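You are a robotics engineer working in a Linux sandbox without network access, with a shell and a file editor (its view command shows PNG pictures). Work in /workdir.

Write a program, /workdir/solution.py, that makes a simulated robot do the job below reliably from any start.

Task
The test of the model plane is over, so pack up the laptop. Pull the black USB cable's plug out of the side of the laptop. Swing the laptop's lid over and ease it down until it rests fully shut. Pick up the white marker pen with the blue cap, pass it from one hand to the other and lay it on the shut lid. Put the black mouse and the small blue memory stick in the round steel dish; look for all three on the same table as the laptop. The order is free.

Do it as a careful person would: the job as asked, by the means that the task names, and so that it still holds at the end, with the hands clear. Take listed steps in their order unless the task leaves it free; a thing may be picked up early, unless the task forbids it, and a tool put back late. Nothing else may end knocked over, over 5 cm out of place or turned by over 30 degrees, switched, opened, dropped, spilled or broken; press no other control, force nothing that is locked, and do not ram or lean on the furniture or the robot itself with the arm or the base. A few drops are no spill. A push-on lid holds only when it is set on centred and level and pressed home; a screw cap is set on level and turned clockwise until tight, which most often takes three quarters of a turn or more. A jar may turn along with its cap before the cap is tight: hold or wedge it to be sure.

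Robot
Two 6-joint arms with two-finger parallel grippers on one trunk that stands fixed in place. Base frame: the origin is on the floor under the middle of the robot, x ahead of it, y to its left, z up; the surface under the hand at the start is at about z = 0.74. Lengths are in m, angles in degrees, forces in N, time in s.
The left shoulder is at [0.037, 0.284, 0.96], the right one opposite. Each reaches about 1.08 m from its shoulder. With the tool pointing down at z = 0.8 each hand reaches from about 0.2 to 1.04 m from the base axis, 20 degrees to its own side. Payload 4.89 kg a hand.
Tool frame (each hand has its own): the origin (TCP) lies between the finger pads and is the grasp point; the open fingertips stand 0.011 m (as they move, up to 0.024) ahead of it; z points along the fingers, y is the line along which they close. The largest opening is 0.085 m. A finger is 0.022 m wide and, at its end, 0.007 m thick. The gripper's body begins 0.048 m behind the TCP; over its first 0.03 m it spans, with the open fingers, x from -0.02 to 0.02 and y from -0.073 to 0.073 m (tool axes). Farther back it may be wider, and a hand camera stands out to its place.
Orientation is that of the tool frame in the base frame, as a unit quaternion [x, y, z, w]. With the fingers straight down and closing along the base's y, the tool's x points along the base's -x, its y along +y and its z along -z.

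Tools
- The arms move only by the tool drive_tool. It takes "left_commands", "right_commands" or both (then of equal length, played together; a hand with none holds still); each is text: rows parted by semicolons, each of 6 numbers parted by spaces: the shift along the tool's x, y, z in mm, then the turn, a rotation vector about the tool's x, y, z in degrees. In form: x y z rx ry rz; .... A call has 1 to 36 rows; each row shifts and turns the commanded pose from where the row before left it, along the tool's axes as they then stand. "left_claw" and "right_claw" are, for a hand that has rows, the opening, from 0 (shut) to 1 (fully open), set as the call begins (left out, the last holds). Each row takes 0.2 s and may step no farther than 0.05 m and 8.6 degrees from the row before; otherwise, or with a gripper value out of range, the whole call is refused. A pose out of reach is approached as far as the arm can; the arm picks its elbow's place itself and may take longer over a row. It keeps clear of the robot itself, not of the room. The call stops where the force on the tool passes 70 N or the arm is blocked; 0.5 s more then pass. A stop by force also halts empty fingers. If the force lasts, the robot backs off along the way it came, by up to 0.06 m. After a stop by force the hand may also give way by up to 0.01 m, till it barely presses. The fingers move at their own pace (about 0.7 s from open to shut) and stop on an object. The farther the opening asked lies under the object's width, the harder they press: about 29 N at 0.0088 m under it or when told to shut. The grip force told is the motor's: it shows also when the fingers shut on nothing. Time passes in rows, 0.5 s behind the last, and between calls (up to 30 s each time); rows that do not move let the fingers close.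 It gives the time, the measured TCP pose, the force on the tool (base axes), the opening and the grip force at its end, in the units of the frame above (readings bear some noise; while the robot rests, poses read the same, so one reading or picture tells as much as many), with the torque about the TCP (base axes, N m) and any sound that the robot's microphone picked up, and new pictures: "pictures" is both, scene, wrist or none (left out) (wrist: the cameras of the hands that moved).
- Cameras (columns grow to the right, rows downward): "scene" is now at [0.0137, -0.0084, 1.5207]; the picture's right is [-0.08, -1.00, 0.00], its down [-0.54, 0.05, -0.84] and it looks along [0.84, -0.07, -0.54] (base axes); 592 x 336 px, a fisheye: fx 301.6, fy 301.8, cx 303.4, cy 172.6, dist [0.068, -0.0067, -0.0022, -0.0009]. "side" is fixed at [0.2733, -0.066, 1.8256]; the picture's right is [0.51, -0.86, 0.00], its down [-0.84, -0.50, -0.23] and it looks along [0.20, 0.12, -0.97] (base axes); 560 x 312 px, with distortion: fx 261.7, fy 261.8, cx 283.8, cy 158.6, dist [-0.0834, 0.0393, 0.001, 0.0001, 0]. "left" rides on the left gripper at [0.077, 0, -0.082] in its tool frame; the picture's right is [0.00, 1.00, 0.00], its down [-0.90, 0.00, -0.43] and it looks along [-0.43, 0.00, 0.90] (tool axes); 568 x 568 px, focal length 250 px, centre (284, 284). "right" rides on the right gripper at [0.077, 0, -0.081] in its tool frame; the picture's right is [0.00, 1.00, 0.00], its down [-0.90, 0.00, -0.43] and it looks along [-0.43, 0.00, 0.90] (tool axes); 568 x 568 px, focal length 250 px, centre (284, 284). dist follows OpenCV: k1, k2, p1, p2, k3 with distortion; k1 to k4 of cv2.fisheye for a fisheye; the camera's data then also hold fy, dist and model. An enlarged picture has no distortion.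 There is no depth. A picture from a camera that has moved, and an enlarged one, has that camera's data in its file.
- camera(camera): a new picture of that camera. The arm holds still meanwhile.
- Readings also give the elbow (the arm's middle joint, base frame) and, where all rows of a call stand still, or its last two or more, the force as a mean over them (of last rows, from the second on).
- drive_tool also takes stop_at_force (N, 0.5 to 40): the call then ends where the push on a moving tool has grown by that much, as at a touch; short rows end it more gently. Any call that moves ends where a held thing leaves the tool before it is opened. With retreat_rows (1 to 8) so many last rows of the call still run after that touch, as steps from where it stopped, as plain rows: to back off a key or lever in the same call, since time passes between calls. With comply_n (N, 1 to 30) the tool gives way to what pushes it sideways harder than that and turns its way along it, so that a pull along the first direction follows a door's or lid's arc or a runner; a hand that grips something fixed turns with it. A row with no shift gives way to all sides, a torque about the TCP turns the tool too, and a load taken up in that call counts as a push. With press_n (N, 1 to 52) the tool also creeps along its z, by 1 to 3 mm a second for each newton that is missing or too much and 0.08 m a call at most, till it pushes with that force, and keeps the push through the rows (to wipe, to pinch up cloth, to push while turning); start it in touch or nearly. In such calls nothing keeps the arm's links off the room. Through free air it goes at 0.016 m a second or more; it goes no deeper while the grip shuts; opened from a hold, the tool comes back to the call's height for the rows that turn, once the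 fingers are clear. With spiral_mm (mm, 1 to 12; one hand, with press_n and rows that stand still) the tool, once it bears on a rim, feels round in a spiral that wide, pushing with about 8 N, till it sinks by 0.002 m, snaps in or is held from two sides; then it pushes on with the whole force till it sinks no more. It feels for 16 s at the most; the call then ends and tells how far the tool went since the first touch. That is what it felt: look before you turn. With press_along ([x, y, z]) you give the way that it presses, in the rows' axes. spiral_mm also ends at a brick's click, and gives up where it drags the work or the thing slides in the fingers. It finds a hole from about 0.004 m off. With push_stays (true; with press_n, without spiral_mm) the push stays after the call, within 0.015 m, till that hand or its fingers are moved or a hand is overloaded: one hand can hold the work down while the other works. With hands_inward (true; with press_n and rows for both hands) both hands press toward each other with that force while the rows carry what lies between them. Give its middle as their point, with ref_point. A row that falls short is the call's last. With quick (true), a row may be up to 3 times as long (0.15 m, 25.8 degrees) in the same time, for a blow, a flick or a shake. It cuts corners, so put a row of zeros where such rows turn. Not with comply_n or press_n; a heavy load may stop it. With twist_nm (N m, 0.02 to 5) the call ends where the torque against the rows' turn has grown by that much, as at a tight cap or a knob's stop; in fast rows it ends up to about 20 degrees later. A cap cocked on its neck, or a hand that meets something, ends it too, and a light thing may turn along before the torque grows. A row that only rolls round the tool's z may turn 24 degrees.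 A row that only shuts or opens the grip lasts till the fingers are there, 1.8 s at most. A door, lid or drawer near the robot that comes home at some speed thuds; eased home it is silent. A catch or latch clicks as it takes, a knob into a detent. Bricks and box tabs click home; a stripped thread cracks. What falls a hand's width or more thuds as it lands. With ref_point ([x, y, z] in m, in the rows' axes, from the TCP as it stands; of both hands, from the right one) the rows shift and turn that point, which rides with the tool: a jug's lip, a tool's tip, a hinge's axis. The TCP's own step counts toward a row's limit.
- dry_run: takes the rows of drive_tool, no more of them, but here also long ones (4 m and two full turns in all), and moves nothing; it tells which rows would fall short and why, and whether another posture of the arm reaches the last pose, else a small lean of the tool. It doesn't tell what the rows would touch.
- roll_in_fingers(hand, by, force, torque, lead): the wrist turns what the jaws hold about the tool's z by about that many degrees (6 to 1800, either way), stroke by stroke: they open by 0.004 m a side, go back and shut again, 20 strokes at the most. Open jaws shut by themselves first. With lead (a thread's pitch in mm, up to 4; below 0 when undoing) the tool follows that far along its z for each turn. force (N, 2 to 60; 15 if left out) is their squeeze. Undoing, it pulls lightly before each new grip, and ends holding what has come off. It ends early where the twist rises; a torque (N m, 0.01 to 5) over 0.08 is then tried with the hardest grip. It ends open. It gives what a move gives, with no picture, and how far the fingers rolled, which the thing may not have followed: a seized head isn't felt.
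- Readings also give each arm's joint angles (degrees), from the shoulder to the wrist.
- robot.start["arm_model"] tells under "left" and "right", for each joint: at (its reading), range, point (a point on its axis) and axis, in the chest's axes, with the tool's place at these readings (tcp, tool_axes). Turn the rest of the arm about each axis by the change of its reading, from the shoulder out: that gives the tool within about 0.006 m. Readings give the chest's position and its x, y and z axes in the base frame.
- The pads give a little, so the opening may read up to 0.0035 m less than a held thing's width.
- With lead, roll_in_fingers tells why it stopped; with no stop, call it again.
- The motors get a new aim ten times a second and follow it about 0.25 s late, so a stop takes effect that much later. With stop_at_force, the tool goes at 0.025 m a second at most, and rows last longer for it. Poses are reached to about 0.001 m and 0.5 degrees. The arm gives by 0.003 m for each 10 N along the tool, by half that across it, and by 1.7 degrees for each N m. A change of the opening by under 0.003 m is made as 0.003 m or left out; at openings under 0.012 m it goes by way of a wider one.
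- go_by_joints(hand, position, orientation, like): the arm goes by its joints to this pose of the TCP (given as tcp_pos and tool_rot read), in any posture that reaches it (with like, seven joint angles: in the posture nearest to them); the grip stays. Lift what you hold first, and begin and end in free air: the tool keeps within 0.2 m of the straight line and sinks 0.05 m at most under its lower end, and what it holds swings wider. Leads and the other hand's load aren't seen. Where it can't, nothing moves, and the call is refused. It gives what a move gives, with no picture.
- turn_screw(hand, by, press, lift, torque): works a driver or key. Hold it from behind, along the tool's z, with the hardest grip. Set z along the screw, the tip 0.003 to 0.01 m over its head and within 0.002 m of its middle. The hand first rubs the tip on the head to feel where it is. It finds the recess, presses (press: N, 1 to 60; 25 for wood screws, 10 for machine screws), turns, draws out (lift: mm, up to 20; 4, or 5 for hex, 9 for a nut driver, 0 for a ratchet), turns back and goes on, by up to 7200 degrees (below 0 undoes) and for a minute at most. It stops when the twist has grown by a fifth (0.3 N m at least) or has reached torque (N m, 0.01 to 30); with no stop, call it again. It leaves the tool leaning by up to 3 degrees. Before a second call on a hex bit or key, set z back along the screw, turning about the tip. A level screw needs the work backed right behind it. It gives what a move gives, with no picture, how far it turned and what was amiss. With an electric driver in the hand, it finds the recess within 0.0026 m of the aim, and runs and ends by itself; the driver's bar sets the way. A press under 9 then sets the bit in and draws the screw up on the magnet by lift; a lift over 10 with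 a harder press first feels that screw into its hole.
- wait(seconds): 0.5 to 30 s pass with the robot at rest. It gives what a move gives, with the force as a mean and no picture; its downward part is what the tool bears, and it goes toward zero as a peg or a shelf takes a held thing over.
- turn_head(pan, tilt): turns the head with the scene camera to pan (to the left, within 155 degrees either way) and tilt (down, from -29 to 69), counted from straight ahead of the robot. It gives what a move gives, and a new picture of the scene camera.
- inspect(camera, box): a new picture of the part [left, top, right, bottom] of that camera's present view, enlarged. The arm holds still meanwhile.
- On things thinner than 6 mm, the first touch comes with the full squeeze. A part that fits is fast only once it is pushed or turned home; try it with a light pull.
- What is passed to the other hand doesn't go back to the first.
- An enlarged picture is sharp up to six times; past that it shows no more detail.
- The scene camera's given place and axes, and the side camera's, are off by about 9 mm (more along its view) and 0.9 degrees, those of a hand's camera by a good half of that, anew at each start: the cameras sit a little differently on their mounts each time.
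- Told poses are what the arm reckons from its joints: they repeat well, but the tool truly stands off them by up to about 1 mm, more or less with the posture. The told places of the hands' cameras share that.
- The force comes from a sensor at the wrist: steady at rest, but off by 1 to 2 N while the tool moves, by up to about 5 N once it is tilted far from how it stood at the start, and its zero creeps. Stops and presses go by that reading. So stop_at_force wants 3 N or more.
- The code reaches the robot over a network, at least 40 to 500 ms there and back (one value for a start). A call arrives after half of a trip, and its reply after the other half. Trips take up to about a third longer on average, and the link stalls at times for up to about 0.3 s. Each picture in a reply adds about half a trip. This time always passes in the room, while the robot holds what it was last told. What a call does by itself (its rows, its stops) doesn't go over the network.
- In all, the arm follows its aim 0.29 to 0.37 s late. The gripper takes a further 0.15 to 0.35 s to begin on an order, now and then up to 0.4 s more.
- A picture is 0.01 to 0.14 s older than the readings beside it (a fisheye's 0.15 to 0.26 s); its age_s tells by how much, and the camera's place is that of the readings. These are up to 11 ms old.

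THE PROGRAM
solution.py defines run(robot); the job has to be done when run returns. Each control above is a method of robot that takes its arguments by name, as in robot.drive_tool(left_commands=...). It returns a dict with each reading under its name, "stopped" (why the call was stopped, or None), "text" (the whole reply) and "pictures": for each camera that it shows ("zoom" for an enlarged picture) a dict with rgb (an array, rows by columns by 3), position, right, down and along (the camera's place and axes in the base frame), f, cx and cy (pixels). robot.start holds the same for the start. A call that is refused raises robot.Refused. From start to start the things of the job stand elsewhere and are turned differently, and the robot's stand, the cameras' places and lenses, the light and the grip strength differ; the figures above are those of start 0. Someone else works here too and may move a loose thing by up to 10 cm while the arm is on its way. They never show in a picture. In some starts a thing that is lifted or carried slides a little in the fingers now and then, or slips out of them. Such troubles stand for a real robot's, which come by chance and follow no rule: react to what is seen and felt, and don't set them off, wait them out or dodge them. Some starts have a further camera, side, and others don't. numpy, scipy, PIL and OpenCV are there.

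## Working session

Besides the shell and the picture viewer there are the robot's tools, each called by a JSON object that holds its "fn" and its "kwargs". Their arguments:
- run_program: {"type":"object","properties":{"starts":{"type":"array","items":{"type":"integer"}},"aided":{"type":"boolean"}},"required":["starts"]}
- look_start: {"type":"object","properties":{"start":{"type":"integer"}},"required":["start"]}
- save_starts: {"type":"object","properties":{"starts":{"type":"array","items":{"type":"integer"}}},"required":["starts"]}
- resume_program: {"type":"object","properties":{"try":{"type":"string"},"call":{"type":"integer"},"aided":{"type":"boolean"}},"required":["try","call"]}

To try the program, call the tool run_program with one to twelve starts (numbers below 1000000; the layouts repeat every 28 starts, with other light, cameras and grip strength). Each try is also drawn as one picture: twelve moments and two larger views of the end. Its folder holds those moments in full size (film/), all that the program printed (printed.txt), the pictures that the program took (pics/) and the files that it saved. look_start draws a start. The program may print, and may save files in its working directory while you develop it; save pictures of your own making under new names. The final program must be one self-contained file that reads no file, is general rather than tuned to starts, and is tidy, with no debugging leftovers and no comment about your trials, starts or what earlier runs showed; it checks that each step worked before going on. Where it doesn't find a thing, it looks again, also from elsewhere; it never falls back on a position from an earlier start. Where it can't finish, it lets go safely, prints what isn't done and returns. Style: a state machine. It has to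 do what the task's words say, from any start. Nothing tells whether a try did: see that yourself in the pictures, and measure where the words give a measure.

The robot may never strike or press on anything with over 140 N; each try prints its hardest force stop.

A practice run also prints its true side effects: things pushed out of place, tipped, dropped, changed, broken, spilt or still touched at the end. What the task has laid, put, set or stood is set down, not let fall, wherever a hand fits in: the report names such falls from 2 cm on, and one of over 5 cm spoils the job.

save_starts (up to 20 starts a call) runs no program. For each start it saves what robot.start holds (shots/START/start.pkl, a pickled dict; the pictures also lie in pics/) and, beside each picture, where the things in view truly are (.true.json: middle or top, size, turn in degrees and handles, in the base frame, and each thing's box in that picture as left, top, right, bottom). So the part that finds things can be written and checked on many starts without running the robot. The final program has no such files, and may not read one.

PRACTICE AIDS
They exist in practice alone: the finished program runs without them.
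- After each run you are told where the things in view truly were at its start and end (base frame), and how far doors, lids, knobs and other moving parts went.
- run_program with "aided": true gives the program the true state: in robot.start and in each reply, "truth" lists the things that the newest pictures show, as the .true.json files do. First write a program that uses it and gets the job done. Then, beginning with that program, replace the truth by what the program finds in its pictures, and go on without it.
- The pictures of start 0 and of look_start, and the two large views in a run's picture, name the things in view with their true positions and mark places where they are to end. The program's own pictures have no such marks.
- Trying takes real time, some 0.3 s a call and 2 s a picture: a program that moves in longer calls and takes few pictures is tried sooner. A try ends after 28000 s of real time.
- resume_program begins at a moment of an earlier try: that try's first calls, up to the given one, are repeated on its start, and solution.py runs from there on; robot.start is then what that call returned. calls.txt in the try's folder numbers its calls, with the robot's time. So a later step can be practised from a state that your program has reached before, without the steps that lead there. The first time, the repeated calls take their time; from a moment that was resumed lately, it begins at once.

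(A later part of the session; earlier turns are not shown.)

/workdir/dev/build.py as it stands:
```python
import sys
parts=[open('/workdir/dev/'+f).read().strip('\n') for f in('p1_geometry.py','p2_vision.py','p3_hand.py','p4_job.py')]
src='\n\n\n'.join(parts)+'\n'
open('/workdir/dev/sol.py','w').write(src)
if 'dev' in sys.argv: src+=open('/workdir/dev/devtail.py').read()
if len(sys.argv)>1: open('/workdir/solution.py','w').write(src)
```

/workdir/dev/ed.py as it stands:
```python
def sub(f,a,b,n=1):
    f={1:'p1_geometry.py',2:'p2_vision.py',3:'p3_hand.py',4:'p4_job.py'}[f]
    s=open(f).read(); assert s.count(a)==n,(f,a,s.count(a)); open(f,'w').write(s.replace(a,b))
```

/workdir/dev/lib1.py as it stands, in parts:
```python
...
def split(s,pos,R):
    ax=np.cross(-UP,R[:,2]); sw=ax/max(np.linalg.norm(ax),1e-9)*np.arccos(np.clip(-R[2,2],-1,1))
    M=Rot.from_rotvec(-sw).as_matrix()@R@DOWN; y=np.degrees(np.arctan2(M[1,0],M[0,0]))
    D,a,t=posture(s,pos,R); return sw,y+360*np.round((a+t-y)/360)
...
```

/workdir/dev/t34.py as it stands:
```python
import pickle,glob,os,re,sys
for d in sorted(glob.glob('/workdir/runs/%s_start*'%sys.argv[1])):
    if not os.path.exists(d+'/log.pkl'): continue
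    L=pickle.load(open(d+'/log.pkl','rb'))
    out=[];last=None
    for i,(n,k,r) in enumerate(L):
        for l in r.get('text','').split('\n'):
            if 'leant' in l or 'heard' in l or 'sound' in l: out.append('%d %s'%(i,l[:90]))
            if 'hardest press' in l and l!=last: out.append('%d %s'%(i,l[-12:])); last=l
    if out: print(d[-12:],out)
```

{"fn": "run_program", "kwargs": {"starts": [208,209,210,211]}}

```text
start 208: the program ran to its end; ended at 508 s after 220 calls; force stops 0; side effects: none; picture: runs/021_start208/film.png
truly, at the start (base frame, m): large data plug middle [0.503, -0.002, 0.748], turned 1.0 degrees; laptop lid middle [0.573, 0.17, 0.859], turned to 108.1 degrees (shut 0.0, open 130.0); marker pen middle [0.391, 0.36, 0.749], turned -174.0 degrees; laptop middle [0.431, 0.167, 0.747], turned 91.0 degrees; wireless mouse middle [0.336, -0.141, 0.758], turned 69.0 degrees; dish top [0.899, -0.001, 0.754], turned 91.0 degrees; usb stick middle [0.3, -0.24, 0.744], turned 90.0 degrees; steel parts dish middle [0.899, -0.001, 0.761], turned 91.0 degrees; soldering heat dial middle [0.553, 0.47, 0.788], turned to -100.0 degrees (shut -100.0, open 100.0); soldering station middle [0.485, 0.45, 0.786], turned 90.0 degrees; esc key middle [0.496, 0.302, 0.756], slid to -0.0 (shut 0.0, open 0.001); one key middle [0.497, 0.283, 0.756], slid to -0.0 (shut 0.0, open 0.001); two key middle [0.497, 0.264, 0.756], slid to -0.0 (shut 0.0, open 0.001); tab key middle [0.477, 0.297, 0.756], slid to -0.0 (shut 0.0, open 0.001); letter q key middle [0.478, 0.274, 0.756], slid to -0.0 (shut 0.0, open 0.001); three key middle [0.497, 0.246, 0.756], slid to -0.0 (shut 0.0, open 0.001)
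truly, at the end (base frame, m): large data plug middle [0.506, -0.029, 0.744], turned -8.0 degrees; laptop lid middle [0.431, 0.167, 0.76], turned to -0.0 degrees (shut 0.0, open 130.0); marker pen middle [0.439, 0.16, 0.77], turned -171.0 degrees; laptop middle [0.431, 0.167, 0.747], turned 91.0 degrees; wireless mouse middle [0.887, 0.009, 0.772], turned -137.0 degrees; dish top [0.899, -0.001, 0.754], turned 91.0 degrees; usb stick middle [0.92, -0.031, 0.758], turned -137.0 degrees; steel parts dish middle [0.899, -0.001, 0.761], turned 91.0 degrees; rudder middle [0.615, -0.491, 0.834], turned to 0.0 degrees (shut 0.0, open 30.0); soldering iron middle [0.515, 0.57, 0.785], turned -180.0 degrees; hot glue gun plug middle [0.322, 0.7, 0.818], turned 90.0 degrees; soldering station plug middle [0.322, 0.45, 0.818], turned 90.0 degrees; soldering station middle [0.485, 0.45, 0.786], turned 90.0 degrees; soldering iron stand middle [0.49, 0.57, 0.77], turned 90.0 degrees; left elevator middle [0.533, -0.521, 0.76], turned to -0.0 degrees (shut 0.0, open 30.0); hot glue gun cord middle [0.394, 0.684, 0.748]
truly, parts that move: laptop lid turns from 0 (shut) to 130 (open) degrees: 108.1 at the start, -0 to 108.1 on the way, -0 at the end; soldering heat dial turns from -100 (shut) to 100 (open) degrees: -100 at the start, -100 to -100 on the way, -100 at the end; esc key slides from 0 (shut) to 1 (open) mm: -0 at the start, -0 to -0 on the way, -0 at the end; one key slides from 0 (shut) to 1 (open) mm: -0 at the start, -0 to -0 on the way, -0 at the end; two key slides from 0 (shut) to 1 (open) mm: -0 at the start, -0 to -0 on the way, -0 at the end; tab key slides from 0 (shut) to 1 (open) mm: -0 at the start, -0 to -0 on the way, -0 at the end; letter q key slides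 from 0 (shut) to 1 (open) mm: -0 at the start, -0 to -0 on the way, -0 at the end; three key slides from 0 (shut) to 1 (open) mm: -0 at the start, -0 to -0 on the way, -0 at the end
TEST dish belief off by [ 0.04383711 -0.0898794   0.        ]
TEST dish belief off by [0.02419219 0.09702957 0.        ]
The laptop is packed up.

start 209: the program ran to its end; ended at 435 s after 218 calls; force stops 0; side effects: none; picture: runs/021_start209/film.png
truly, at the start (base frame, m): large data plug middle [0.563, -0.017, 0.748], turned 0.0 degrees; laptop lid middle [0.637, 0.153, 0.859], turned to 108.0 degrees (shut 0.0, open 130.0); marker pen middle [0.47, 0.35, 0.749], turned -180.0 degrees; laptop middle [0.495, 0.153, 0.747], turned 90.0 degrees; wireless mouse middle [0.436, -0.141, 0.758], turned 69.0 degrees; dish top [0.954, -0.02, 0.754], turned -87.0 degrees; usb stick middle [0.4, -0.24, 0.744], turned 90.0 degrees; steel parts dish middle [0.954, -0.02, 0.761], turned -87.0 degrees; letter z key middle [0.506, 0.244, 0.756], slid to -0.0 (shut 0.0, open 0.001); menu key middle [0.485, 0.246, 0.756], slid to -0.0 (shut 0.0, open 0.001); soldering station plug middle [0.422, 0.45, 0.818], turned 90.0 degrees; letter a key middle [0.525, 0.253, 0.756], slid to -0.0 (shut 0.0, open 0.001); letter x key middle [0.506, 0.225, 0.756], slid to -0.0 (shut 0.0, open 0.001); fn key middle [0.485, 0.265, 0.756], slid to -0.0 (shut 0.0, open 0.001); letter s key middle [0.525, 0.234, 0.756], slid to -0.0 (shut 0.0, open 0.001); shift key middle [0.506, 0.275, 0.756], slid to -0.0 (shut 0.0, open 0.001)
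truly, at the end (base frame, m): large data plug middle [0.564, -0.051, 0.746], turned -7.0 degrees; laptop lid middle [0.495, 0.154, 0.76], turned to -0.0 degrees (shut 0.0, open 130.0); marker pen middle [0.503, 0.148, 0.77], turned -172.0 degrees; laptop middle [0.495, 0.154, 0.747], turned 90.0 degrees; wireless mouse middle [0.94, -0.012, 0.772], turned 38.0 degrees; dish top [0.954, -0.02, 0.754], turned -87.0 degrees; usb stick middle [0.973, -0.053, 0.758], turned -140.0 degrees; steel parts dish middle [0.954, -0.02, 0.761], turned -87.0 degrees; soldering station middle [0.585, 0.45, 0.786], turned 90.0 degrees; soldering iron middle [0.615, 0.57, 0.785], turned -180.0 degrees; hot glue gun cord middle [0.494, 0.684, 0.748]; soldering station cord middle [0.469, 0.445, 0.752]; soldering iron stand middle [0.59, 0.57, 0.77], turned 90.0 degrees; rudder middle [0.715, -0.491, 0.834], turned to 0.0 degrees (shut 0.0, open 30.0); left elevator middle [0.633, -0.521, 0.76], turned to -0.0 degrees (shut 0.0, open 30.0); short flat screwdriver middle [0.412, -0.391, 0.747], turned 98.0 degrees
truly, parts that move: laptop lid turns from 0 (shut) to 130 (open) degrees: 108 at the start, -0 to 108 on the way, -0 at the end; letter z key slides from 0 (shut) to 1 (open) mm: -0 at the start, -0 to -0 on the way, -0 at the end; menu key slides from 0 (shut) to 1 (open) mm: -0 at the start, -0 to -0 on the way, -0 at the end; letter a key slides from 0 (shut) to 1 (open) mm: -0 at the start, -0 to -0 on the way, -0 at the end; letter x key slides from 0 (shut) to 1 (open) mm: -0 at the start, -0 to -0 on the way, -0 at the end; fn key slides from 0 (shut) to 1 (open) mm: -0 at the start, -0 to -0 on the way, -0 at the end; letter s key slides from 0 (shut) to 1 (open) mm: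 -0 at the start, -0 to -0 on the way, -0 at the end; shift key slides from 0 (shut) to 1 (open) mm: -0 at the start, -0 to -0 on the way, -0 at the end
TEST dish belief off by [-0.00348995 -0.09993908  0.        ]
TEST dish belief off by [0.06691306 0.07431448 0.        ]
The laptop is packed up.

start 210: the program ran to its end; ended at 469 s after 252 calls; force stops 0; side effects: none; picture: runs/021_start210/film.png
truly, at the start (base frame, m): large data plug middle [0.563, -0.117, 0.748], turned 0.0 degrees; laptop lid middle [0.637, 0.053, 0.859], turned to 108.0 degrees (shut 0.0, open 130.0); marker pen middle [0.47, 0.25, 0.749], turned -180.0 degrees; laptop middle [0.495, 0.053, 0.747], turned 90.0 degrees; wireless mouse middle [0.436, -0.241, 0.758], turned 69.0 degrees; dish top [1.025, -0.096, 0.754], turned 96.0 degrees; usb stick middle [0.4, -0.34, 0.744], turned 90.0 degrees; steel parts dish middle [1.025, -0.096, 0.761], turned 96.0 degrees; letter q key middle [0.544, 0.159, 0.756], slid to -0.0 (shut 0.0, open 0.001); letter a key middle [0.525, 0.153, 0.756], slid to -0.0 (shut 0.0, open 0.001); caps key middle [0.525, 0.18, 0.756], slid to -0.0 (shut 0.0, open 0.001); tab key middle [0.544, 0.183, 0.756], slid to -0.0 (shut 0.0, open 0.001); letter w key middle [0.544, 0.14, 0.756], slid to -0.0 (shut 0.0, open 0.001); one key middle [0.563, 0.168, 0.756], slid to -0.0 (shut 0.0, open 0.001); two key middle [0.563, 0.15, 0.756], slid to -0.0 (shut 0.0, open 0.001); letter s key middle [0.525, 0.134, 0.756], slid to -0.0 (shut 0.0, open 0.001)
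truly, at the end (base frame, m): large data plug middle [0.566, -0.151, 0.746], turned -8.0 degrees; laptop lid middle [0.495, 0.053, 0.76], turned to -0.0 degrees (shut 0.0, open 130.0); marker pen middle [0.501, 0.046, 0.77], turned -174.0 degrees; laptop middle [0.495, 0.053, 0.747], turned 90.0 degrees; wireless mouse middle [1.011, -0.086, 0.772], turned 34.0 degrees; dish top [1.025, -0.096, 0.754], turned 96.0 degrees; usb stick middle [1.043, -0.128, 0.758], turned 34.0 degrees; steel parts dish middle [1.025, -0.096, 0.761], turned 96.0 degrees; hot glue gun cord middle [0.494, 0.584, 0.748]; left aileron middle [0.507, -0.465, 0.768], turned to -0.0 degrees (shut 0.0, open 30.0); soldering station plug middle [0.422, 0.35, 0.818], turned 90.0 degrees; short flat screwdriver middle [0.412, -0.491, 0.747], turned 98.0 degrees; short cross-head screwdriver middle [0.422, -0.485, 0.747], turned 98.0 degrees; wide flat screwdriver middle [0.444, -0.474, 0.748], turned 98.0 degrees; narrow flat screwdriver middle [0.432, -0.476, 0.748], turned 98.0 degrees; long cross-head screwdriver middle [0.399, -0.483, 0.748], turned 98.0 degrees
truly, parts that move: laptop lid turns from 0 (shut) to 130 (open) degrees: 108 at the start, -0 to 108 on the way, -0 at the end; letter q key slides from 0 (shut) to 1 (open) mm: -0 at the start, -0 to -0 on the way, -0 at the end; letter a key slides from 0 (shut) to 1 (open) mm: -0 at the start, -0 to -0 on the way, -0 at the end; caps key slides from 0 (shut) to 1 (open) mm: -0 at the start, -0 to -0 on the way, -0 at the end; tab key slides from 0 (shut) to 1 (open) mm: -0 at the start, -0 to -0 on the way, -0 at the end; letter w key slides from 0 (shut) to 1 (open) mm: -0 at the start, -0 to -0 on the way, -0 at the end; one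 key slides from 0 (shut) to 1 (open) mm: -0 at the start, -0 to -0 on the way, -0 at the end; two key slides from 0 (shut) to 1 (open) mm: -0 at the start, -0 to -0 on the way, -0 at the end
TEST dish belief off by [ 0.09998477 -0.00174524  0.        ]
LIFT: the mouse slipped out of the right hand
TEST dish belief off by [-0.07547096  0.0656059   0.        ]
The laptop is packed up.

start 211: the program ran to its end; ended at 447 s after 219 calls; force stops 0; side effects: none; picture: runs/021_start211/film.png
truly, at the start (base frame, m): large data plug middle [0.613, -0.067, 0.748], turned 0.0 degrees; laptop lid middle [0.687, 0.103, 0.859], turned to 108.0 degrees (shut 0.0, open 130.0); marker pen middle [0.52, 0.3, 0.749], turned -180.0 degrees; laptop middle [0.545, 0.103, 0.747], turned 90.0 degrees; wireless mouse middle [0.486, -0.191, 0.758], turned 69.0 degrees; dish top [1.002, -0.063, 0.754], turned 174.0 degrees; usb stick middle [0.45, -0.29, 0.744], turned 90.0 degrees; steel parts dish middle [1.002, -0.063, 0.761], turned 174.0 degrees; soldering station plug middle [0.472, 0.4, 0.818], turned 90.0 degrees; ctrl key middle [0.535, 0.235, 0.756], slid to -0.0 (shut 0.0, open 0.001); fn key middle [0.535, 0.215, 0.756], slid to -0.0 (shut 0.0, open 0.001); shift key middle [0.556, 0.225, 0.756], slid to -0.0 (shut 0.0, open 0.001); menu key middle [0.535, 0.196, 0.756], slid to -0.0 (shut 0.0, open 0.001); caps key middle [0.575, 0.23, 0.756], slid to -0.0 (shut 0.0, open 0.001); letter z key middle [0.556, 0.194, 0.756], slid to -0.0 (shut 0.0, open 0.001); alt key middle [0.535, 0.177, 0.756], slid to -0.0 (shut 0.0, open 0.001)
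truly, at the end (base frame, m): large data plug middle [0.616, -0.101, 0.746], turned -8.0 degrees; laptop lid middle [0.545, 0.103, 0.76], turned to -0.0 degrees (shut 0.0, open 130.0); marker pen middle [0.558, 0.105, 0.772], turned 8.0 degrees; laptop middle [0.545, 0.103, 0.747], turned 90.0 degrees; wireless mouse middle [0.989, -0.053, 0.772], turned 37.0 degrees; dish top [1.002, -0.063, 0.754], turned 174.0 degrees; usb stick middle [1.022, -0.095, 0.758], turned 36.0 degrees; steel parts dish middle [1.002, -0.063, 0.761], turned 174.0 degrees; soldering station plug middle [0.472, 0.4, 0.818], turned 90.0 degrees; hot glue gun cord middle [0.544, 0.634, 0.748]; short flat screwdriver middle [0.462, -0.441, 0.747], turned 98.0 degrees; long cross-head screwdriver middle [0.449, -0.433, 0.748], turned 98.0 degrees; short cross-head screwdriver middle [0.472, -0.435, 0.747], turned 98.0 degrees; narrow flat screwdriver middle [0.482, -0.426, 0.748], turned 98.0 degrees; wide flat screwdriver middle [0.494, -0.424, 0.748], turned 98.0 degrees; left aileron middle [0.557, -0.415, 0.768], turned to -0.0 degrees (shut 0.0, open 30.0)
truly, parts that move: laptop lid turns from 0 (shut) to 130 (open) degrees: 108 at the start, -0 to 108 on the way, -0 at the end; ctrl key slides from 0 (shut) to 1 (open) mm: -0 at the start, -0 to -0 on the way, -0 at the end; fn key slides from 0 (shut) to 1 (open) mm: -0 at the start, -0 to -0 on the way, -0 at the end; shift key slides from 0 (shut) to 1 (open) mm: -0 at the start, -0 to -0 on the way, -0 at the end; menu key slides from 0 (shut) to 1 (open) mm: -0 at the start, -0 to -0 on the way, -0 at the end; caps key slides from 0 (shut) to 1 (open) mm: -0 at the start, -0 to -0 on the way, -0 at the end; letter z key slides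 from 0 (shut) to 1 (open) mm: -0 at the start, -0 to -0 on the way, -0 at the end; alt key slides from 0 (shut) to 1 (open) mm: -0 at the start, -0 to -0 on the way, -0 at the end
TEST dish belief off by [-0.09135455 -0.04067366  0.        ]
TEST dish belief off by [ 0.09612617 -0.02756374  0.        ]
The laptop is packed up.
```

```bash
cd /workdir/dev && python3 - <<'E'
from ed import sub
sub(4,'''        """The laptop and its lid's angle, seen from high above."""''','''        """The laptop and its lid's angle, seen from high above. A lid that was left halfway counts as wide open."""''')
E
python3 build.py dev && grep -c TEST ../solution.py; python3 - <<'E'
import ast,re,collections
s=open('/workdir/dev/sol.py').read()
t=ast.parse(s)
names=collections.Counter(re.findall(r'[A-Za-z_]\w*',s))
defs=set()
for n in ast.walk(t):
    if isinstance(n,(ast.FunctionDef,ast.ClassDef)): defs.add(n.name)
    if isinstance(n,ast.Name) and isinstance(n.ctx,ast.Store): defs.add(n.id)
    if isinstance(n,ast.Attribute) and isinstance(n.ctx,ast.Store): defs.add(n.attr)
    if isinstance(n,ast.arg): defs.add(n.arg)
    if isinstance(n,ast.alias): defs.add(n.asname or n.name)
print('once only:',[d for d in defs if names[d]<2])
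print('long',[i+1 for i,l in enumerate(s.split('\n')) if len(l)>120], len(s.split('\n')))
E
```

```text
0
once only: ['choose', 'hand_over', '__matmul__', 'search', 'scout_dish', 'review', 'lift', 'shut_lid', 'recover', 'verify']
long [] 1247
```

{"fn": "run_program", "kwargs": {"starts": [212,213,214,215,217,218,219]}}

```text
start 212: the program ran to its end; ended at 425 s after 212 calls; force stops 0; side effects: none; picture: runs/022_start212/film.png
truly, at the start (base frame, m): large data plug middle [0.513, -0.067, 0.748], turned 0.0 degrees; laptop lid middle [0.587, 0.103, 0.859], turned to 108.0 degrees (shut 0.0, open 130.0); marker pen middle [0.374, 0.302, 0.749], turned 176.0 degrees; laptop middle [0.445, 0.103, 0.747], turned 90.0 degrees; wireless mouse middle [0.386, -0.191, 0.758], turned 69.0 degrees; dish top [0.86, -0.065, 0.754], turned 90.0 degrees; usb stick middle [0.35, -0.29, 0.744], turned 90.0 degrees; steel parts dish middle [0.86, -0.065, 0.761], turned 90.0 degrees; small data plug middle [0.562, -0.229, 0.754], turned -159.0 degrees; servo power plug middle [0.552, -0.128, 0.748], turned -93.0 degrees; usb data cable middle [0.495, -0.166, 0.746]; servo power cable middle [0.471, -0.172, 0.746]; cross servo horn middle [0.549, -0.182, 0.742], turned 130.0 degrees; right mouse button middle [0.404, -0.172, 0.764], slid to -0.0 (shut 0.0, open 0.001); cross servo horn middle [0.52, -0.208, 0.742], turned 112.0 degrees; white jumper wire middle [0.497, -0.15, 0.741]
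truly, at the end (base frame, m): large data plug middle [0.516, -0.101, 0.746], turned -8.0 degrees; laptop lid middle [0.445, 0.103, 0.76], turned to -0.0 degrees (shut 0.0, open 130.0); marker pen middle [0.453, 0.098, 0.77], turned -177.0 degrees; laptop middle [0.445, 0.103, 0.747], turned 90.0 degrees; wireless mouse middle [0.847, -0.054, 0.772], turned -139.0 degrees; dish top [0.86, -0.065, 0.754], turned 90.0 degrees; usb stick middle [0.88, -0.097, 0.758], turned -140.0 degrees; steel parts dish middle [0.86, -0.065, 0.761], turned 90.0 degrees; soldering station plug middle [0.372, 0.4, 0.818], turned 90.0 degrees; rudder middle [0.665, -0.541, 0.834], turned to 0.0 degrees (shut 0.0, open 30.0); soldering iron middle [0.565, 0.52, 0.785], turned -180.0 degrees; hot glue gun cord middle [0.444, 0.634, 0.748]; left elevator middle [0.583, -0.571, 0.76], turned to -0.0 degrees (shut 0.0, open 30.0); soldering iron stand middle [0.54, 0.52, 0.77], turned 90.0 degrees; left aileron middle [0.457, -0.415, 0.768], turned to -0.0 degrees (shut 0.0, open 30.0); soldering station middle [0.535, 0.4, 0.786], turned 90.0 degrees
truly, parts that move: laptop lid turns from 0 (shut) to 130 (open) degrees: 108 at the start, -0 to 108 on the way, -0 at the end; right mouse button slides from 0 (shut) to 1 (open) mm: -0 at the start, -0 to -0 on the way, -0 at the end; rudder turns from 0 (shut) to 30 (open) degrees: 0 at the start, 0 to 0 on the way, 0 at the end; left elevator turns from 0 (shut) to 30 (open) degrees: -0 at the start, -0 to -0 on the way, -0 at the end; left aileron turns from 0 (shut) to 30 (open) degrees: -0 at the start, -0 to -0 on the way, -0 at the end; two key slides from 0 (shut) to 1 (open) mm: -0 at the start, -0 to -0 on the way, -0 at the end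; one key slides from 0 (shut) to 1 (open) mm: -0 at the start, -0 to -0 on the way, -0 at the end; three key slides from 0 (shut) to 1 (open) mm: -0 at the start, -0 to -0 on the way, -0 at the end
The laptop is packed up.

start 213: the program ran to its end; ended at 532 s after 239 calls; force stops 0; side effects: none; picture: runs/022_start213/film.png
truly, at the start (base frame, m): large data plug middle [0.663, -0.067, 0.748], turned 0.0 degrees; laptop lid middle [0.737, 0.103, 0.859], turned to 108.0 degrees (shut 0.0, open 130.0); marker pen middle [0.57, 0.3, 0.749], turned -180.0 degrees; laptop middle [0.595, 0.103, 0.747], turned 90.0 degrees; wireless mouse middle [0.536, -0.191, 0.758], turned 69.0 degrees; dish top [1.025, -0.052, 0.754], turned -179.0 degrees; usb stick middle [0.5, -0.29, 0.744], turned 90.0 degrees; steel parts dish middle [1.025, -0.052, 0.761], turned -179.0 degrees; soldering station plug middle [0.522, 0.4, 0.818], turned 90.0 degrees; soldering station middle [0.685, 0.4, 0.786], turned 90.0 degrees; ctrl key middle [0.585, 0.235, 0.756], slid to -0.0 (shut 0.0, open 0.001); shift key middle [0.606, 0.225, 0.756], slid to -0.0 (shut 0.0, open 0.001); fn key middle [0.585, 0.215, 0.756], slid to -0.0 (shut 0.0, open 0.001); caps key middle [0.625, 0.23, 0.756], slid to -0.0 (shut 0.0, open 0.001); left mouse button middle [0.535, -0.165, 0.764], slid to -0.0 (shut 0.0, open 0.001); right mouse button middle [0.554, -0.172, 0.764], slid to -0.0 (shut 0.0, open 0.001)
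truly, at the end (base frame, m): large data plug middle [0.665, -0.101, 0.746], turned -7.0 degrees; laptop lid middle [0.595, 0.104, 0.76], turned to -0.0 degrees (shut 0.0, open 130.0); marker pen middle [0.602, 0.098, 0.77], turned -172.0 degrees; laptop middle [0.595, 0.104, 0.747], turned 90.0 degrees; wireless mouse middle [1.008, -0.044, 0.772], turned 38.0 degrees; dish top [1.025, -0.052, 0.754], turned -179.0 degrees; usb stick middle [1.043, -0.084, 0.758], turned 37.0 degrees; steel parts dish middle [1.025, -0.052, 0.761], turned -179.0 degrees; soldering station plug middle [0.522, 0.4, 0.818], turned 90.0 degrees; long cross-head screwdriver middle [0.499, -0.433, 0.748], turned 98.0 degrees; short flat screwdriver middle [0.512, -0.441, 0.747], turned 98.0 degrees; short cross-head screwdriver middle [0.522, -0.435, 0.747], turned 98.0 degrees; hot glue gun cord middle [0.594, 0.634, 0.748]; narrow flat screwdriver middle [0.532, -0.426, 0.748], turned 98.0 degrees; wide flat screwdriver middle [0.544, -0.424, 0.748], turned 98.0 degrees; screwdriver case middle [0.519, -0.424, 0.747], turned 98.0 degrees
truly, parts that move: laptop lid turns from 0 (shut) to 130 (open) degrees: 108 at the start, -0 to 108 on the way, -0 at the end; ctrl key slides from 0 (shut) to 1 (open) mm: -0 at the start, -0 to -0 on the way, -0 at the end; shift key slides from 0 (shut) to 1 (open) mm: -0 at the start, -0 to -0 on the way, -0 at the end; fn key slides from 0 (shut) to 1 (open) mm: -0 at the start, -0 to -0 on the way, -0 at the end; caps key slides from 0 (shut) to 1 (open) mm: -0 at the start, -0 to -0 on the way, -0 at the end; left mouse button slides from 0 (shut) to 1 (open) mm: -0 at the start, -0 to -0 on the way, -0 at the end; right mouse button slides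 from 0 (shut) to 1 (open) mm: -0 at the start, -0 to -0 on the way, -0 at the end; tab key slides from 0 (shut) to 1 (open) mm: -0 at the start, -0 to -0 on the way, -0 at the end
GRASP: the memory stick no longer lies where it was
The laptop is packed up.

start 214: the program ran to its end; ended at 397 s after 211 calls; force stops 0; side effects: none; picture: runs/022_start214/film.png
truly, at the start (base frame, m): large data plug middle [0.613, -0.067, 0.748], turned 0.0 degrees; laptop lid middle [0.687, 0.103, 0.859], turned to 108.0 degrees (shut 0.0, open 130.0); marker pen middle [0.475, 0.316, 0.749], turned 4.0 degrees; laptop middle [0.545, 0.103, 0.747], turned 90.0 degrees; wireless mouse middle [0.486, -0.191, 0.758], turned 69.0 degrees; dish top [1.005, -0.045, 0.754], turned 89.0 degrees; usb stick middle [0.45, -0.29, 0.744], turned 90.0 degrees; steel parts dish middle [1.005, -0.045, 0.761], turned 89.0 degrees; soldering station plug middle [0.472, 0.4, 0.818], turned 90.0 degrees; right mouse button middle [0.504, -0.172, 0.764], slid to -0.0 (shut 0.0, open 0.001); left mouse button middle [0.485, -0.165, 0.764], slid to -0.0 (shut 0.0, open 0.001); mouse wheel middle [0.496, -0.166, 0.761], turned to -0.0 degrees (shut 0.0, open 360.0); soldering station middle [0.635, 0.4, 0.786], turned 90.0 degrees; servo power cable middle [0.571, -0.172, 0.746]; usb data cable middle [0.595, -0.166, 0.746]
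truly, at the end (base frame, m): large data plug middle [0.615, -0.102, 0.746], turned -8.0 degrees; laptop lid middle [0.545, 0.104, 0.76], turned to -0.0 degrees (shut 0.0, open 130.0); marker pen middle [0.554, 0.105, 0.772], turned 7.0 degrees; laptop middle [0.545, 0.104, 0.747], turned 90.0 degrees; wireless mouse middle [0.989, -0.033, 0.772], turned 39.0 degrees; dish top [1.005, -0.045, 0.754], turned 89.0 degrees; usb stick middle [1.022, -0.076, 0.758], turned 39.0 degrees; steel parts dish middle [1.005, -0.045, 0.761], turned 89.0 degrees; soldering station plug middle [0.472, 0.4, 0.818], turned 90.0 degrees; hot glue gun cord middle [0.544, 0.634, 0.748]; short flat screwdriver middle [0.462, -0.441, 0.747], turned 98.0 degrees; long cross-head screwdriver middle [0.449, -0.433, 0.748], turned 98.0 degrees; short cross-head screwdriver middle [0.472, -0.435, 0.747], turned 98.0 degrees; narrow flat screwdriver middle [0.482, -0.426, 0.748], turned 98.0 degrees; wide flat screwdriver middle [0.494, -0.424, 0.748], turned 98.0 degrees; left aileron middle [0.557, -0.415, 0.768], turned to -0.0 degrees (shut 0.0, open 30.0)
truly, parts that move: laptop lid turns from 0 (shut) to 130 (open) degrees: 108 at the start, -0 to 108 on the way, -0 at the end; right mouse button slides from 0 (shut) to 1 (open) mm: -0 at the start, -0 to -0 on the way, -0 at the end; left mouse button slides from 0 (shut) to 1 (open) mm: -0 at the start, -0 to -0 on the way, -0 at the end; mouse wheel turns from 0 (shut) to 360 (open) degrees: -0 at the start, -0 to -0 on the way, -0 at the end; left aileron turns from 0 (shut) to 30 (open) degrees: -0 at the start, -0 to -0 on the way, -0 at the end; screwdriver case lid turns from 0 (shut) to 180 (open) degrees: 180 at the start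, 180 to 180 on the way, 180 at the end; multimeter dial turns from -60 (shut) to 60 (open) degrees: -60 at the start, -60 to -60 on the way, -60 at the end; seven key slides from 0 (shut) to 1 (open) mm: -0 at the start, -0 to -0 on the way, -0 at the end
The laptop is packed up.

start 215: the program ran to its end; ended at 465 s after 239 calls; force stops 0; side effects: none; picture: runs/022_start215/film.png
truly, at the start (base frame, m): large data plug middle [0.533, -0.081, 0.748], turned -9.0 degrees; laptop lid middle [0.632, 0.076, 0.859], turned to 108.1 degrees (shut 0.0, open 130.0); marker pen middle [0.52, 0.3, 0.749], turned -180.0 degrees; laptop middle [0.492, 0.098, 0.747], turned 81.0 degrees; wireless mouse middle [0.486, -0.191, 0.758], turned 69.0 degrees; dish top [0.96, -0.065, 0.754], turned 90.0 degrees; usb stick middle [0.45, -0.29, 0.744], turned 90.0 degrees; steel parts dish middle [0.96, -0.065, 0.761], turned 90.0 degrees; soldering station plug middle [0.472, 0.4, 0.818], turned 90.0 degrees; soldering station middle [0.635, 0.4, 0.786], turned 90.0 degrees; caps key middle [0.541, 0.218, 0.756], slid to -0.0 (shut 0.0, open 0.001); tab key middle [0.561, 0.218, 0.756], slid to -0.0 (shut 0.0, open 0.001); ctrl key middle [0.503, 0.23, 0.756], slid to -0.0 (shut 0.0, open 0.001); esc key middle [0.58, 0.22, 0.756], slid to -0.0 (shut 0.0, open 0.001); shift key middle [0.522, 0.216, 0.756], slid to -0.0 (shut 0.0, open 0.001); one key middle [0.577, 0.201, 0.756], slid to -0.0 (shut 0.0, open 0.001)
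truly, at the end (base frame, m): large data plug middle [0.525, -0.118, 0.745], turned -8.0 degrees; laptop lid middle [0.492, 0.098, 0.76], turned to -0.0 degrees (shut 0.0, open 130.0); marker pen middle [0.485, 0.079, 0.77], turned -175.0 degrees; laptop middle [0.492, 0.098, 0.747], turned 81.0 degrees; wireless mouse middle [0.944, -0.056, 0.772], turned 38.0 degrees; dish top [0.96, -0.065, 0.754], turned 90.0 degrees; usb stick middle [0.978, -0.099, 0.758], turned 38.0 degrees; steel parts dish middle [0.96, -0.065, 0.761], turned 90.0 degrees; soldering station plug middle [0.472, 0.4, 0.818], turned 90.0 degrees; hot glue gun cord middle [0.544, 0.634, 0.748]; short flat screwdriver middle [0.462, -0.441, 0.747], turned 98.0 degrees; long cross-head screwdriver middle [0.449, -0.433, 0.748], turned 98.0 degrees; short cross-head screwdriver middle [0.472, -0.435, 0.747], turned 98.0 degrees; narrow flat screwdriver middle [0.482, -0.426, 0.748], turned 98.0 degrees; wide flat screwdriver middle [0.494, -0.424, 0.748], turned 98.0 degrees; left aileron middle [0.557, -0.415, 0.768], turned to -0.0 degrees (shut 0.0, open 30.0)
truly, parts that move: laptop lid turns from 0 (shut) to 130 (open) degrees: 108.1 at the start, -0 to 108.1 on the way, -0 at the end; caps key slides from 0 (shut) to 1 (open) mm: -0 at the start, -0 to -0 on the way, -0 at the end; tab key slides from 0 (shut) to 1 (open) mm: -0 at the start, -0 to -0 on the way, -0 at the end; ctrl key slides from 0 (shut) to 1 (open) mm: -0 at the start, -0 to -0 on the way, -0 at the end; esc key slides from 0 (shut) to 1 (open) mm: -0 at the start, -0 to -0 on the way, -0 at the end; shift key slides from 0 (shut) to 1 (open) mm: -0 at the start, -0 to -0 on the way, -0 at the end; one key slides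 from 0 (shut) to 1 (open) mm: -0 at the start, -0 to -0 on the way, -0 at the end; left aileron turns from 0 (shut) to 30 (open) degrees: -0 at the start, -0 to -0 on the way, -0 at the end
GRASP: the memory stick no longer lies where it was
The laptop is packed up.

start 217: the program ran to its end; ended at 421 s after 212 calls; force stops 0; side effects: none; picture: runs/022_start217/film.png
truly, at the start (base frame, m): large data plug middle [0.572, -0.027, 0.749], turned -7.0 degrees; laptop lid middle [0.665, 0.134, 0.859], turned to 108.1 degrees (shut 0.0, open 130.0); marker pen middle [0.47, 0.35, 0.749], turned -180.0 degrees; laptop middle [0.524, 0.15, 0.747], turned 83.0 degrees; wireless mouse middle [0.436, -0.141, 0.758], turned 69.0 degrees; dish top [0.946, -0.009, 0.754], turned -74.0 degrees; usb stick middle [0.4, -0.24, 0.744], turned 90.0 degrees; steel parts dish middle [0.946, -0.009, 0.761], turned -74.0 degrees; soldering station middle [0.585, 0.45, 0.786], turned 90.0 degrees; soldering station plug middle [0.422, 0.45, 0.818], turned 90.0 degrees; esc key middle [0.607, 0.275, 0.756], slid to -0.0 (shut 0.0, open 0.001); tab key middle [0.588, 0.273, 0.756], slid to -0.0 (shut 0.0, open 0.001); caps key middle [0.568, 0.272, 0.756], slid to -0.0 (shut 0.0, open 0.001); one key middle [0.605, 0.256, 0.756], slid to -0.0 (shut 0.0, open 0.001); shift key middle [0.549, 0.269, 0.756], slid to -0.0 (shut 0.0, open 0.001); letter q key middle [0.585, 0.249, 0.756], slid to -0.0 (shut 0.0, open 0.001)
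truly, at the end (base frame, m): large data plug middle [0.569, -0.062, 0.746], turned -12.0 degrees; laptop lid middle [0.524, 0.15, 0.76], turned to -0.0 degrees (shut 0.0, open 130.0); marker pen middle [0.525, 0.145, 0.77], turned 173.0 degrees; laptop middle [0.524, 0.15, 0.747], turned 83.0 degrees; wireless mouse middle [0.93, 0.0, 0.772], turned 41.0 degrees; dish top [0.945, -0.009, 0.754], turned -74.0 degrees; usb stick middle [0.965, -0.039, 0.758], turned -139.0 degrees; steel parts dish middle [0.945, -0.009, 0.761], turned -74.0 degrees; soldering station plug middle [0.422, 0.45, 0.818], turned 90.0 degrees; soldering station middle [0.585, 0.45, 0.786], turned 90.0 degrees; soldering iron middle [0.615, 0.57, 0.785], turned -180.0 degrees; hot glue gun cord middle [0.494, 0.684, 0.748]; soldering station cord middle [0.469, 0.445, 0.752]; soldering iron stand middle [0.59, 0.57, 0.77], turned 90.0 degrees; rudder middle [0.715, -0.491, 0.834], turned to 0.0 degrees (shut 0.0, open 30.0); left elevator middle [0.633, -0.521, 0.76], turned to -0.0 degrees (shut 0.0, open 30.0)
truly, parts that move: laptop lid turns from 0 (shut) to 130 (open) degrees: 108.1 at the start, -0 to 108.1 on the way, -0 at the end; esc key slides from 0 (shut) to 1 (open) mm: -0 at the start, -0 to -0 on the way, -0 at the end; tab key slides from 0 (shut) to 1 (open) mm: -0 at the start, -0 to -0 on the way, -0 at the end; caps key slides from 0 (shut) to 1 (open) mm: -0 at the start, -0 to -0 on the way, -0 at the end; one key slides from 0 (shut) to 1 (open) mm: -0 at the start, -0 to -0 on the way, -0 at the end; shift key slides from 0 (shut) to 1 (open) mm: -0 at the start, -0 to -0 on the way, -0 at the end; letter q key slides from 0 (shut) to 1 (open) mm: -0 at the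 start, -0 to -0 on the way, -0 at the end; rudder turns from 0 (shut) to 30 (open) degrees: 0 at the start, 0 to 0 on the way, 0 at the end
The laptop is packed up.

start 218: the program ran to its end; ended at 456 s after 212 calls; force stops 0; side effects: none; picture: runs/022_start218/film.png
truly, at the start (base frame, m): large data plug middle [0.468, -0.078, 0.748], turned 1.0 degrees; laptop lid middle [0.538, 0.094, 0.859], turned to 108.1 degrees (shut 0.0, open 130.0); marker pen middle [0.42, 0.3, 0.749], turned -180.0 degrees; laptop middle [0.396, 0.091, 0.747], turned 91.0 degrees; wireless mouse middle [0.386, -0.191, 0.758], turned 69.0 degrees; dish top [0.917, -0.051, 0.754], turned 10.0 degrees; usb stick middle [0.35, -0.29, 0.744], turned 90.0 degrees; steel parts dish middle [0.917, -0.051, 0.761], turned 10.0 degrees; three key middle [0.462, 0.17, 0.756], slid to -0.0 (shut 0.0, open 0.001); two key middle [0.462, 0.188, 0.756], slid to -0.0 (shut 0.0, open 0.001); four key middle [0.463, 0.151, 0.756], slid to -0.0 (shut 0.0, open 0.001); one key middle [0.462, 0.207, 0.756], slid to -0.0 (shut 0.0, open 0.001); five key middle [0.463, 0.132, 0.756], slid to -0.0 (shut 0.0, open 0.001); esc key middle [0.461, 0.226, 0.756], slid to -0.0 (shut 0.0, open 0.001); letter w key middle [0.443, 0.179, 0.756], slid to -0.0 (shut 0.0, open 0.001); letter e key middle [0.444, 0.16, 0.756], slid to -0.0 (shut 0.0, open 0.001)
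truly, at the end (base frame, m): large data plug middle [0.466, -0.106, 0.745], turned 0.0 degrees; laptop lid middle [0.396, 0.091, 0.76], turned to -0.0 degrees (shut 0.0, open 130.0); marker pen middle [0.403, 0.086, 0.77], turned -170.0 degrees; laptop middle [0.396, 0.091, 0.747], turned 91.0 degrees; wireless mouse middle [0.904, -0.038, 0.772], turned -142.0 degrees; dish top [0.917, -0.051, 0.754], turned 10.0 degrees; usb stick middle [0.935, -0.082, 0.758], turned -141.0 degrees; steel parts dish middle [0.917, -0.051, 0.761], turned 10.0 degrees; hot glue gun plug middle [0.372, 0.65, 0.818], turned 90.0 degrees; soldering station plug middle [0.372, 0.4, 0.818], turned 90.0 degrees; rudder middle [0.665, -0.541, 0.834], turned to 0.0 degrees (shut 0.0, open 30.0); soldering iron middle [0.565, 0.52, 0.785], turned -180.0 degrees; hot glue gun cord middle [0.444, 0.634, 0.748]; left elevator middle [0.583, -0.571, 0.76], turned to -0.0 degrees (shut 0.0, open 30.0); soldering iron stand middle [0.54, 0.52, 0.77], turned 90.0 degrees; soldering station middle [0.535, 0.4, 0.786], turned 90.0 degrees
truly, parts that move: laptop lid turns from 0 (shut) to 130 (open) degrees: 108.1 at the start, -0 to 108.1 on the way, -0 at the end; three key slides from 0 (shut) to 1 (open) mm: -0 at the start, -0 to -0 on the way, -0 at the end; two key slides from 0 (shut) to 1 (open) mm: -0 at the start, -0 to -0 on the way, -0 at the end; four key slides from 0 (shut) to 1 (open) mm: -0 at the start, -0 to -0 on the way, -0 at the end; one key slides from 0 (shut) to 1 (open) mm: -0 at the start, -0 to -0 on the way, -0 at the end; five key slides from 0 (shut) to 1 (open) mm: -0 at the start, -0 to -0 on the way, -0 at the end; esc key slides from 0 (shut) to 1 (open)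 mm: -0 at the start, -0 to -0 on the way, -0 at the end; letter w key slides from 0 (shut) to 1 (open) mm: -0 at the start, -0 to -0 on the way, -0 at the end
The laptop is packed up.

start 219: the program ran to its end; ended at 444 s after 211 calls; force stops 0; side effects: none; picture: runs/022_start219/film.png
truly, at the start (base frame, m): large data plug middle [0.611, -0.063, 0.748], turned 10.0 degrees; laptop lid middle [0.654, 0.117, 0.859], turned to 108.1 degrees (shut 0.0, open 130.0); marker pen middle [0.477, 0.308, 0.749], turned 169.0 degrees; laptop middle [0.514, 0.093, 0.747], turned 100.0 degrees; wireless mouse middle [0.486, -0.191, 0.758], turned 69.0 degrees; dish top [0.96, -0.065, 0.754], turned 90.0 degrees; usb stick middle [0.45, -0.29, 0.744], turned 90.0 degrees; steel parts dish middle [0.96, -0.065, 0.761], turned 90.0 degrees; letter s key middle [0.53, 0.178, 0.756], slid to -0.0 (shut 0.0, open 0.001); letter a key middle [0.527, 0.196, 0.756], slid to -0.0 (shut 0.0, open 0.001); letter w key middle [0.548, 0.187, 0.756], slid to -0.0 (shut 0.0, open 0.001); letter z key middle [0.509, 0.184, 0.756], slid to -0.0 (shut 0.0, open 0.001); letter q key middle [0.544, 0.205, 0.756], slid to -0.0 (shut 0.0, open 0.001); letter x key middle [0.513, 0.165, 0.756], slid to -0.0 (shut 0.0, open 0.001); letter d key middle [0.533, 0.159, 0.756], slid to -0.0 (shut 0.0, open 0.001); letter e key middle [0.551, 0.168, 0.756], slid to -0.0 (shut 0.0, open 0.001)
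truly, at the end (base frame, m): large data plug middle [0.619, -0.099, 0.745], turned -1.0 degrees; laptop lid middle [0.514, 0.093, 0.76], turned to -0.0 degrees (shut 0.0, open 130.0); marker pen middle [0.516, 0.098, 0.77], turned -170.0 degrees; laptop middle [0.514, 0.093, 0.747], turned 100.0 degrees; wireless mouse middle [0.945, -0.058, 0.772], turned 38.0 degrees; dish top [0.96, -0.065, 0.754], turned 90.0 degrees; usb stick middle [0.979, -0.099, 0.758], turned 38.0 degrees; steel parts dish middle [0.96, -0.065, 0.761], turned 90.0 degrees; soldering station plug middle [0.472, 0.4, 0.818], turned 90.0 degrees; hot glue gun cord middle [0.544, 0.634, 0.748]; short flat screwdriver middle [0.462, -0.441, 0.747], turned 98.0 degrees; long cross-head screwdriver middle [0.449, -0.433, 0.748], turned 98.0 degrees; short cross-head screwdriver middle [0.472, -0.435, 0.747], turned 98.0 degrees; narrow flat screwdriver middle [0.482, -0.426, 0.748], turned 98.0 degrees; wide flat screwdriver middle [0.494, -0.424, 0.748], turned 98.0 degrees; left aileron middle [0.557, -0.415, 0.768], turned to -0.0 degrees (shut 0.0, open 30.0)
truly, parts that move: laptop lid turns from 0 (shut) to 130 (open) degrees: 108.1 at the start, -0 to 108.1 on the way, -0 at the end; letter s key slides from 0 (shut) to 1 (open) mm: -0 at the start, -0 to -0 on the way, -0 at the end; letter a key slides from 0 (shut) to 1 (open) mm: -0 at the start, -0 to -0 on the way, -0 at the end; letter w key slides from 0 (shut) to 1 (open) mm: -0 at the start, -0 to -0 on the way, -0 at the end; letter z key slides from 0 (shut) to 1 (open) mm: -0 at the start, -0 to -0 on the way, -0 at the end; letter q key slides from 0 (shut) to 1 (open) mm: -0 at the start, -0 to -0 on the way, -0 at the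 end; letter x key slides from 0 (shut) to 1 (open) mm: -0 at the start, -0 to -0 on the way, -0 at the end; letter d key slides from 0 (shut) to 1 (open) mm: -0 at the start, -0 to -0 on the way, -0 at the end
The laptop is packed up.
```

```bash
cd /workdir/dev && python3 t34.py '02[12]' | cut -c1-300; grep -h "seen memory\|close look memory\|  grip" ../runs/022_start21[35]/notes.txt | cut -c1-120; grep -h "^  grip (np.*0.032\|^  grip (.*0.0278" ../runs/02[012]*/notes.txt | sort | uniq -c | cut -c1-100
```

```text
021_start208 ['149 heard: pop']
021_start209 ['147 heard: pop']
021_start210 ['181 heard: pop']
021_start211 ['146 heard: pop']
022_start212 ['141 heard: pop']
022_start213 ['168 heard: pop']
022_start214 ['140 heard: pop']
022_start215 ['168 heard: pop']
022_start217 ['141 heard: pop']
022_start218 ['141 heard: pop']
022_start219 ['140 heard: pop']
  seen memory stick [ 0.505  -0.2975  0.74  ] 90 s0.92
  seen memory stick [ 0.4994 -0.2909  0.74  ] 90 s0.92
  close look memory stick d[0.3 0. ] yaw0.5 s0.95/0.92
  close look memory stick d[-52.2  25.6] yaw-87.6 s0.14/0.92
  seen memory stick [ 0.5538 -0.3024  0.74  ] 86 s0.90
  seen memory stick [ 0.5541 -0.3025  0.74  ] 86 s0.92
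  close look memory stick d[0.6 0.7] yaw0.5 s0.95/0.92
  close look memory stick d[0.6 0.4] yaw-0.5 s0.95/0.92
  grip (np.float64(0.008), -35, 0, 0.032, 0.032)
  grip (np.float64(0.007), -35, 0, 0.075, 0.0)
  grip (np.float64(-0.007), 0, 0, 0.03, 0.008)
  grip (np.float64(-0.04), -15, 0, 0.032, 0.12)
  seen memory stick [ 0.4502 -0.2904  0.74  ] 90 s0.89
  seen memory stick [ 0.4492 -0.2907  0.74  ] 90 s0.89
  close look memory stick d[1.6 0.3] yaw0.9 s0.92/0.89
  close look memory stick d[-20.3  19.4] yaw-3.7 s0.93/0.89
  seen memory stick [ 0.4299 -0.3137  0.74  ] 89 s0.89
  seen memory stick [ 0.4289 -0.3131  0.74  ] 90 s0.89
  close look memory stick d[1.9 0. ] yaw-0.5 s0.92/0.89
  close look memory stick d[1.6 0.6] yaw0.0 s0.91/0.89
  grip (np.float64(-0.0), -35, 0, 0.032, 0.0)
  grip (np.float64(0.007), -35, 0, 0.075, 0.0)
  grip (np.float64(-0.007), 0, 0, 0.03, 0.008)
  grip (np.float64(-0.04), -15, 10, 0.032, 0.22)
      1   grip (np.float64(-0.0), -30, 0, 0.032, 0.22)
      8   grip (np.float64(-0.0), -35, 0, 0.032, 0.0)
      1   grip (np.float64(-0.012), -15, 10, 0.032, 0.21200000000000002)
      1   grip (np.float64(-0.012), 0, 0, 0.032, 0.052000000000000005)
      1   grip (np.float64(-0.025), -15, 0, 0.032, 0.06)
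      1   grip (np.float64(-0.025), -30, 22, 0.0278, 0.33999999999999997)
      1   grip (np.float64(-0.025), 0, 0, 0.032, 0.0)
      4   grip (np.float64(-0.04), -15, 0, 0.032, 0.12)
      1   grip (np.float64(-0.04), -15, 10, 0.032, 0.22)
      1   grip (np.float64(-0.04), -30, 0, 0.032, 0.18)
      8   grip (np.float64(0.0), -35, 0, 0.032, 0.0)
      2   grip (np.float64(0.008), -35, 0, 0.032, 0.032)
      2   grip (np.float64(0.025), 0, 0, 0.032, 0.0)
      1   grip (np.float64(0.025), 15, 16, 0.0278, 0.22)
      1   grip (np.float64(0.025), 15, 22, 0.0278, 0.28)
      1   grip (np.float64(0.04), 0, 10, 0.032, 0.16)
      1   grip (np.float64(0.04), 30, 10, 0.032, 0.28)
```

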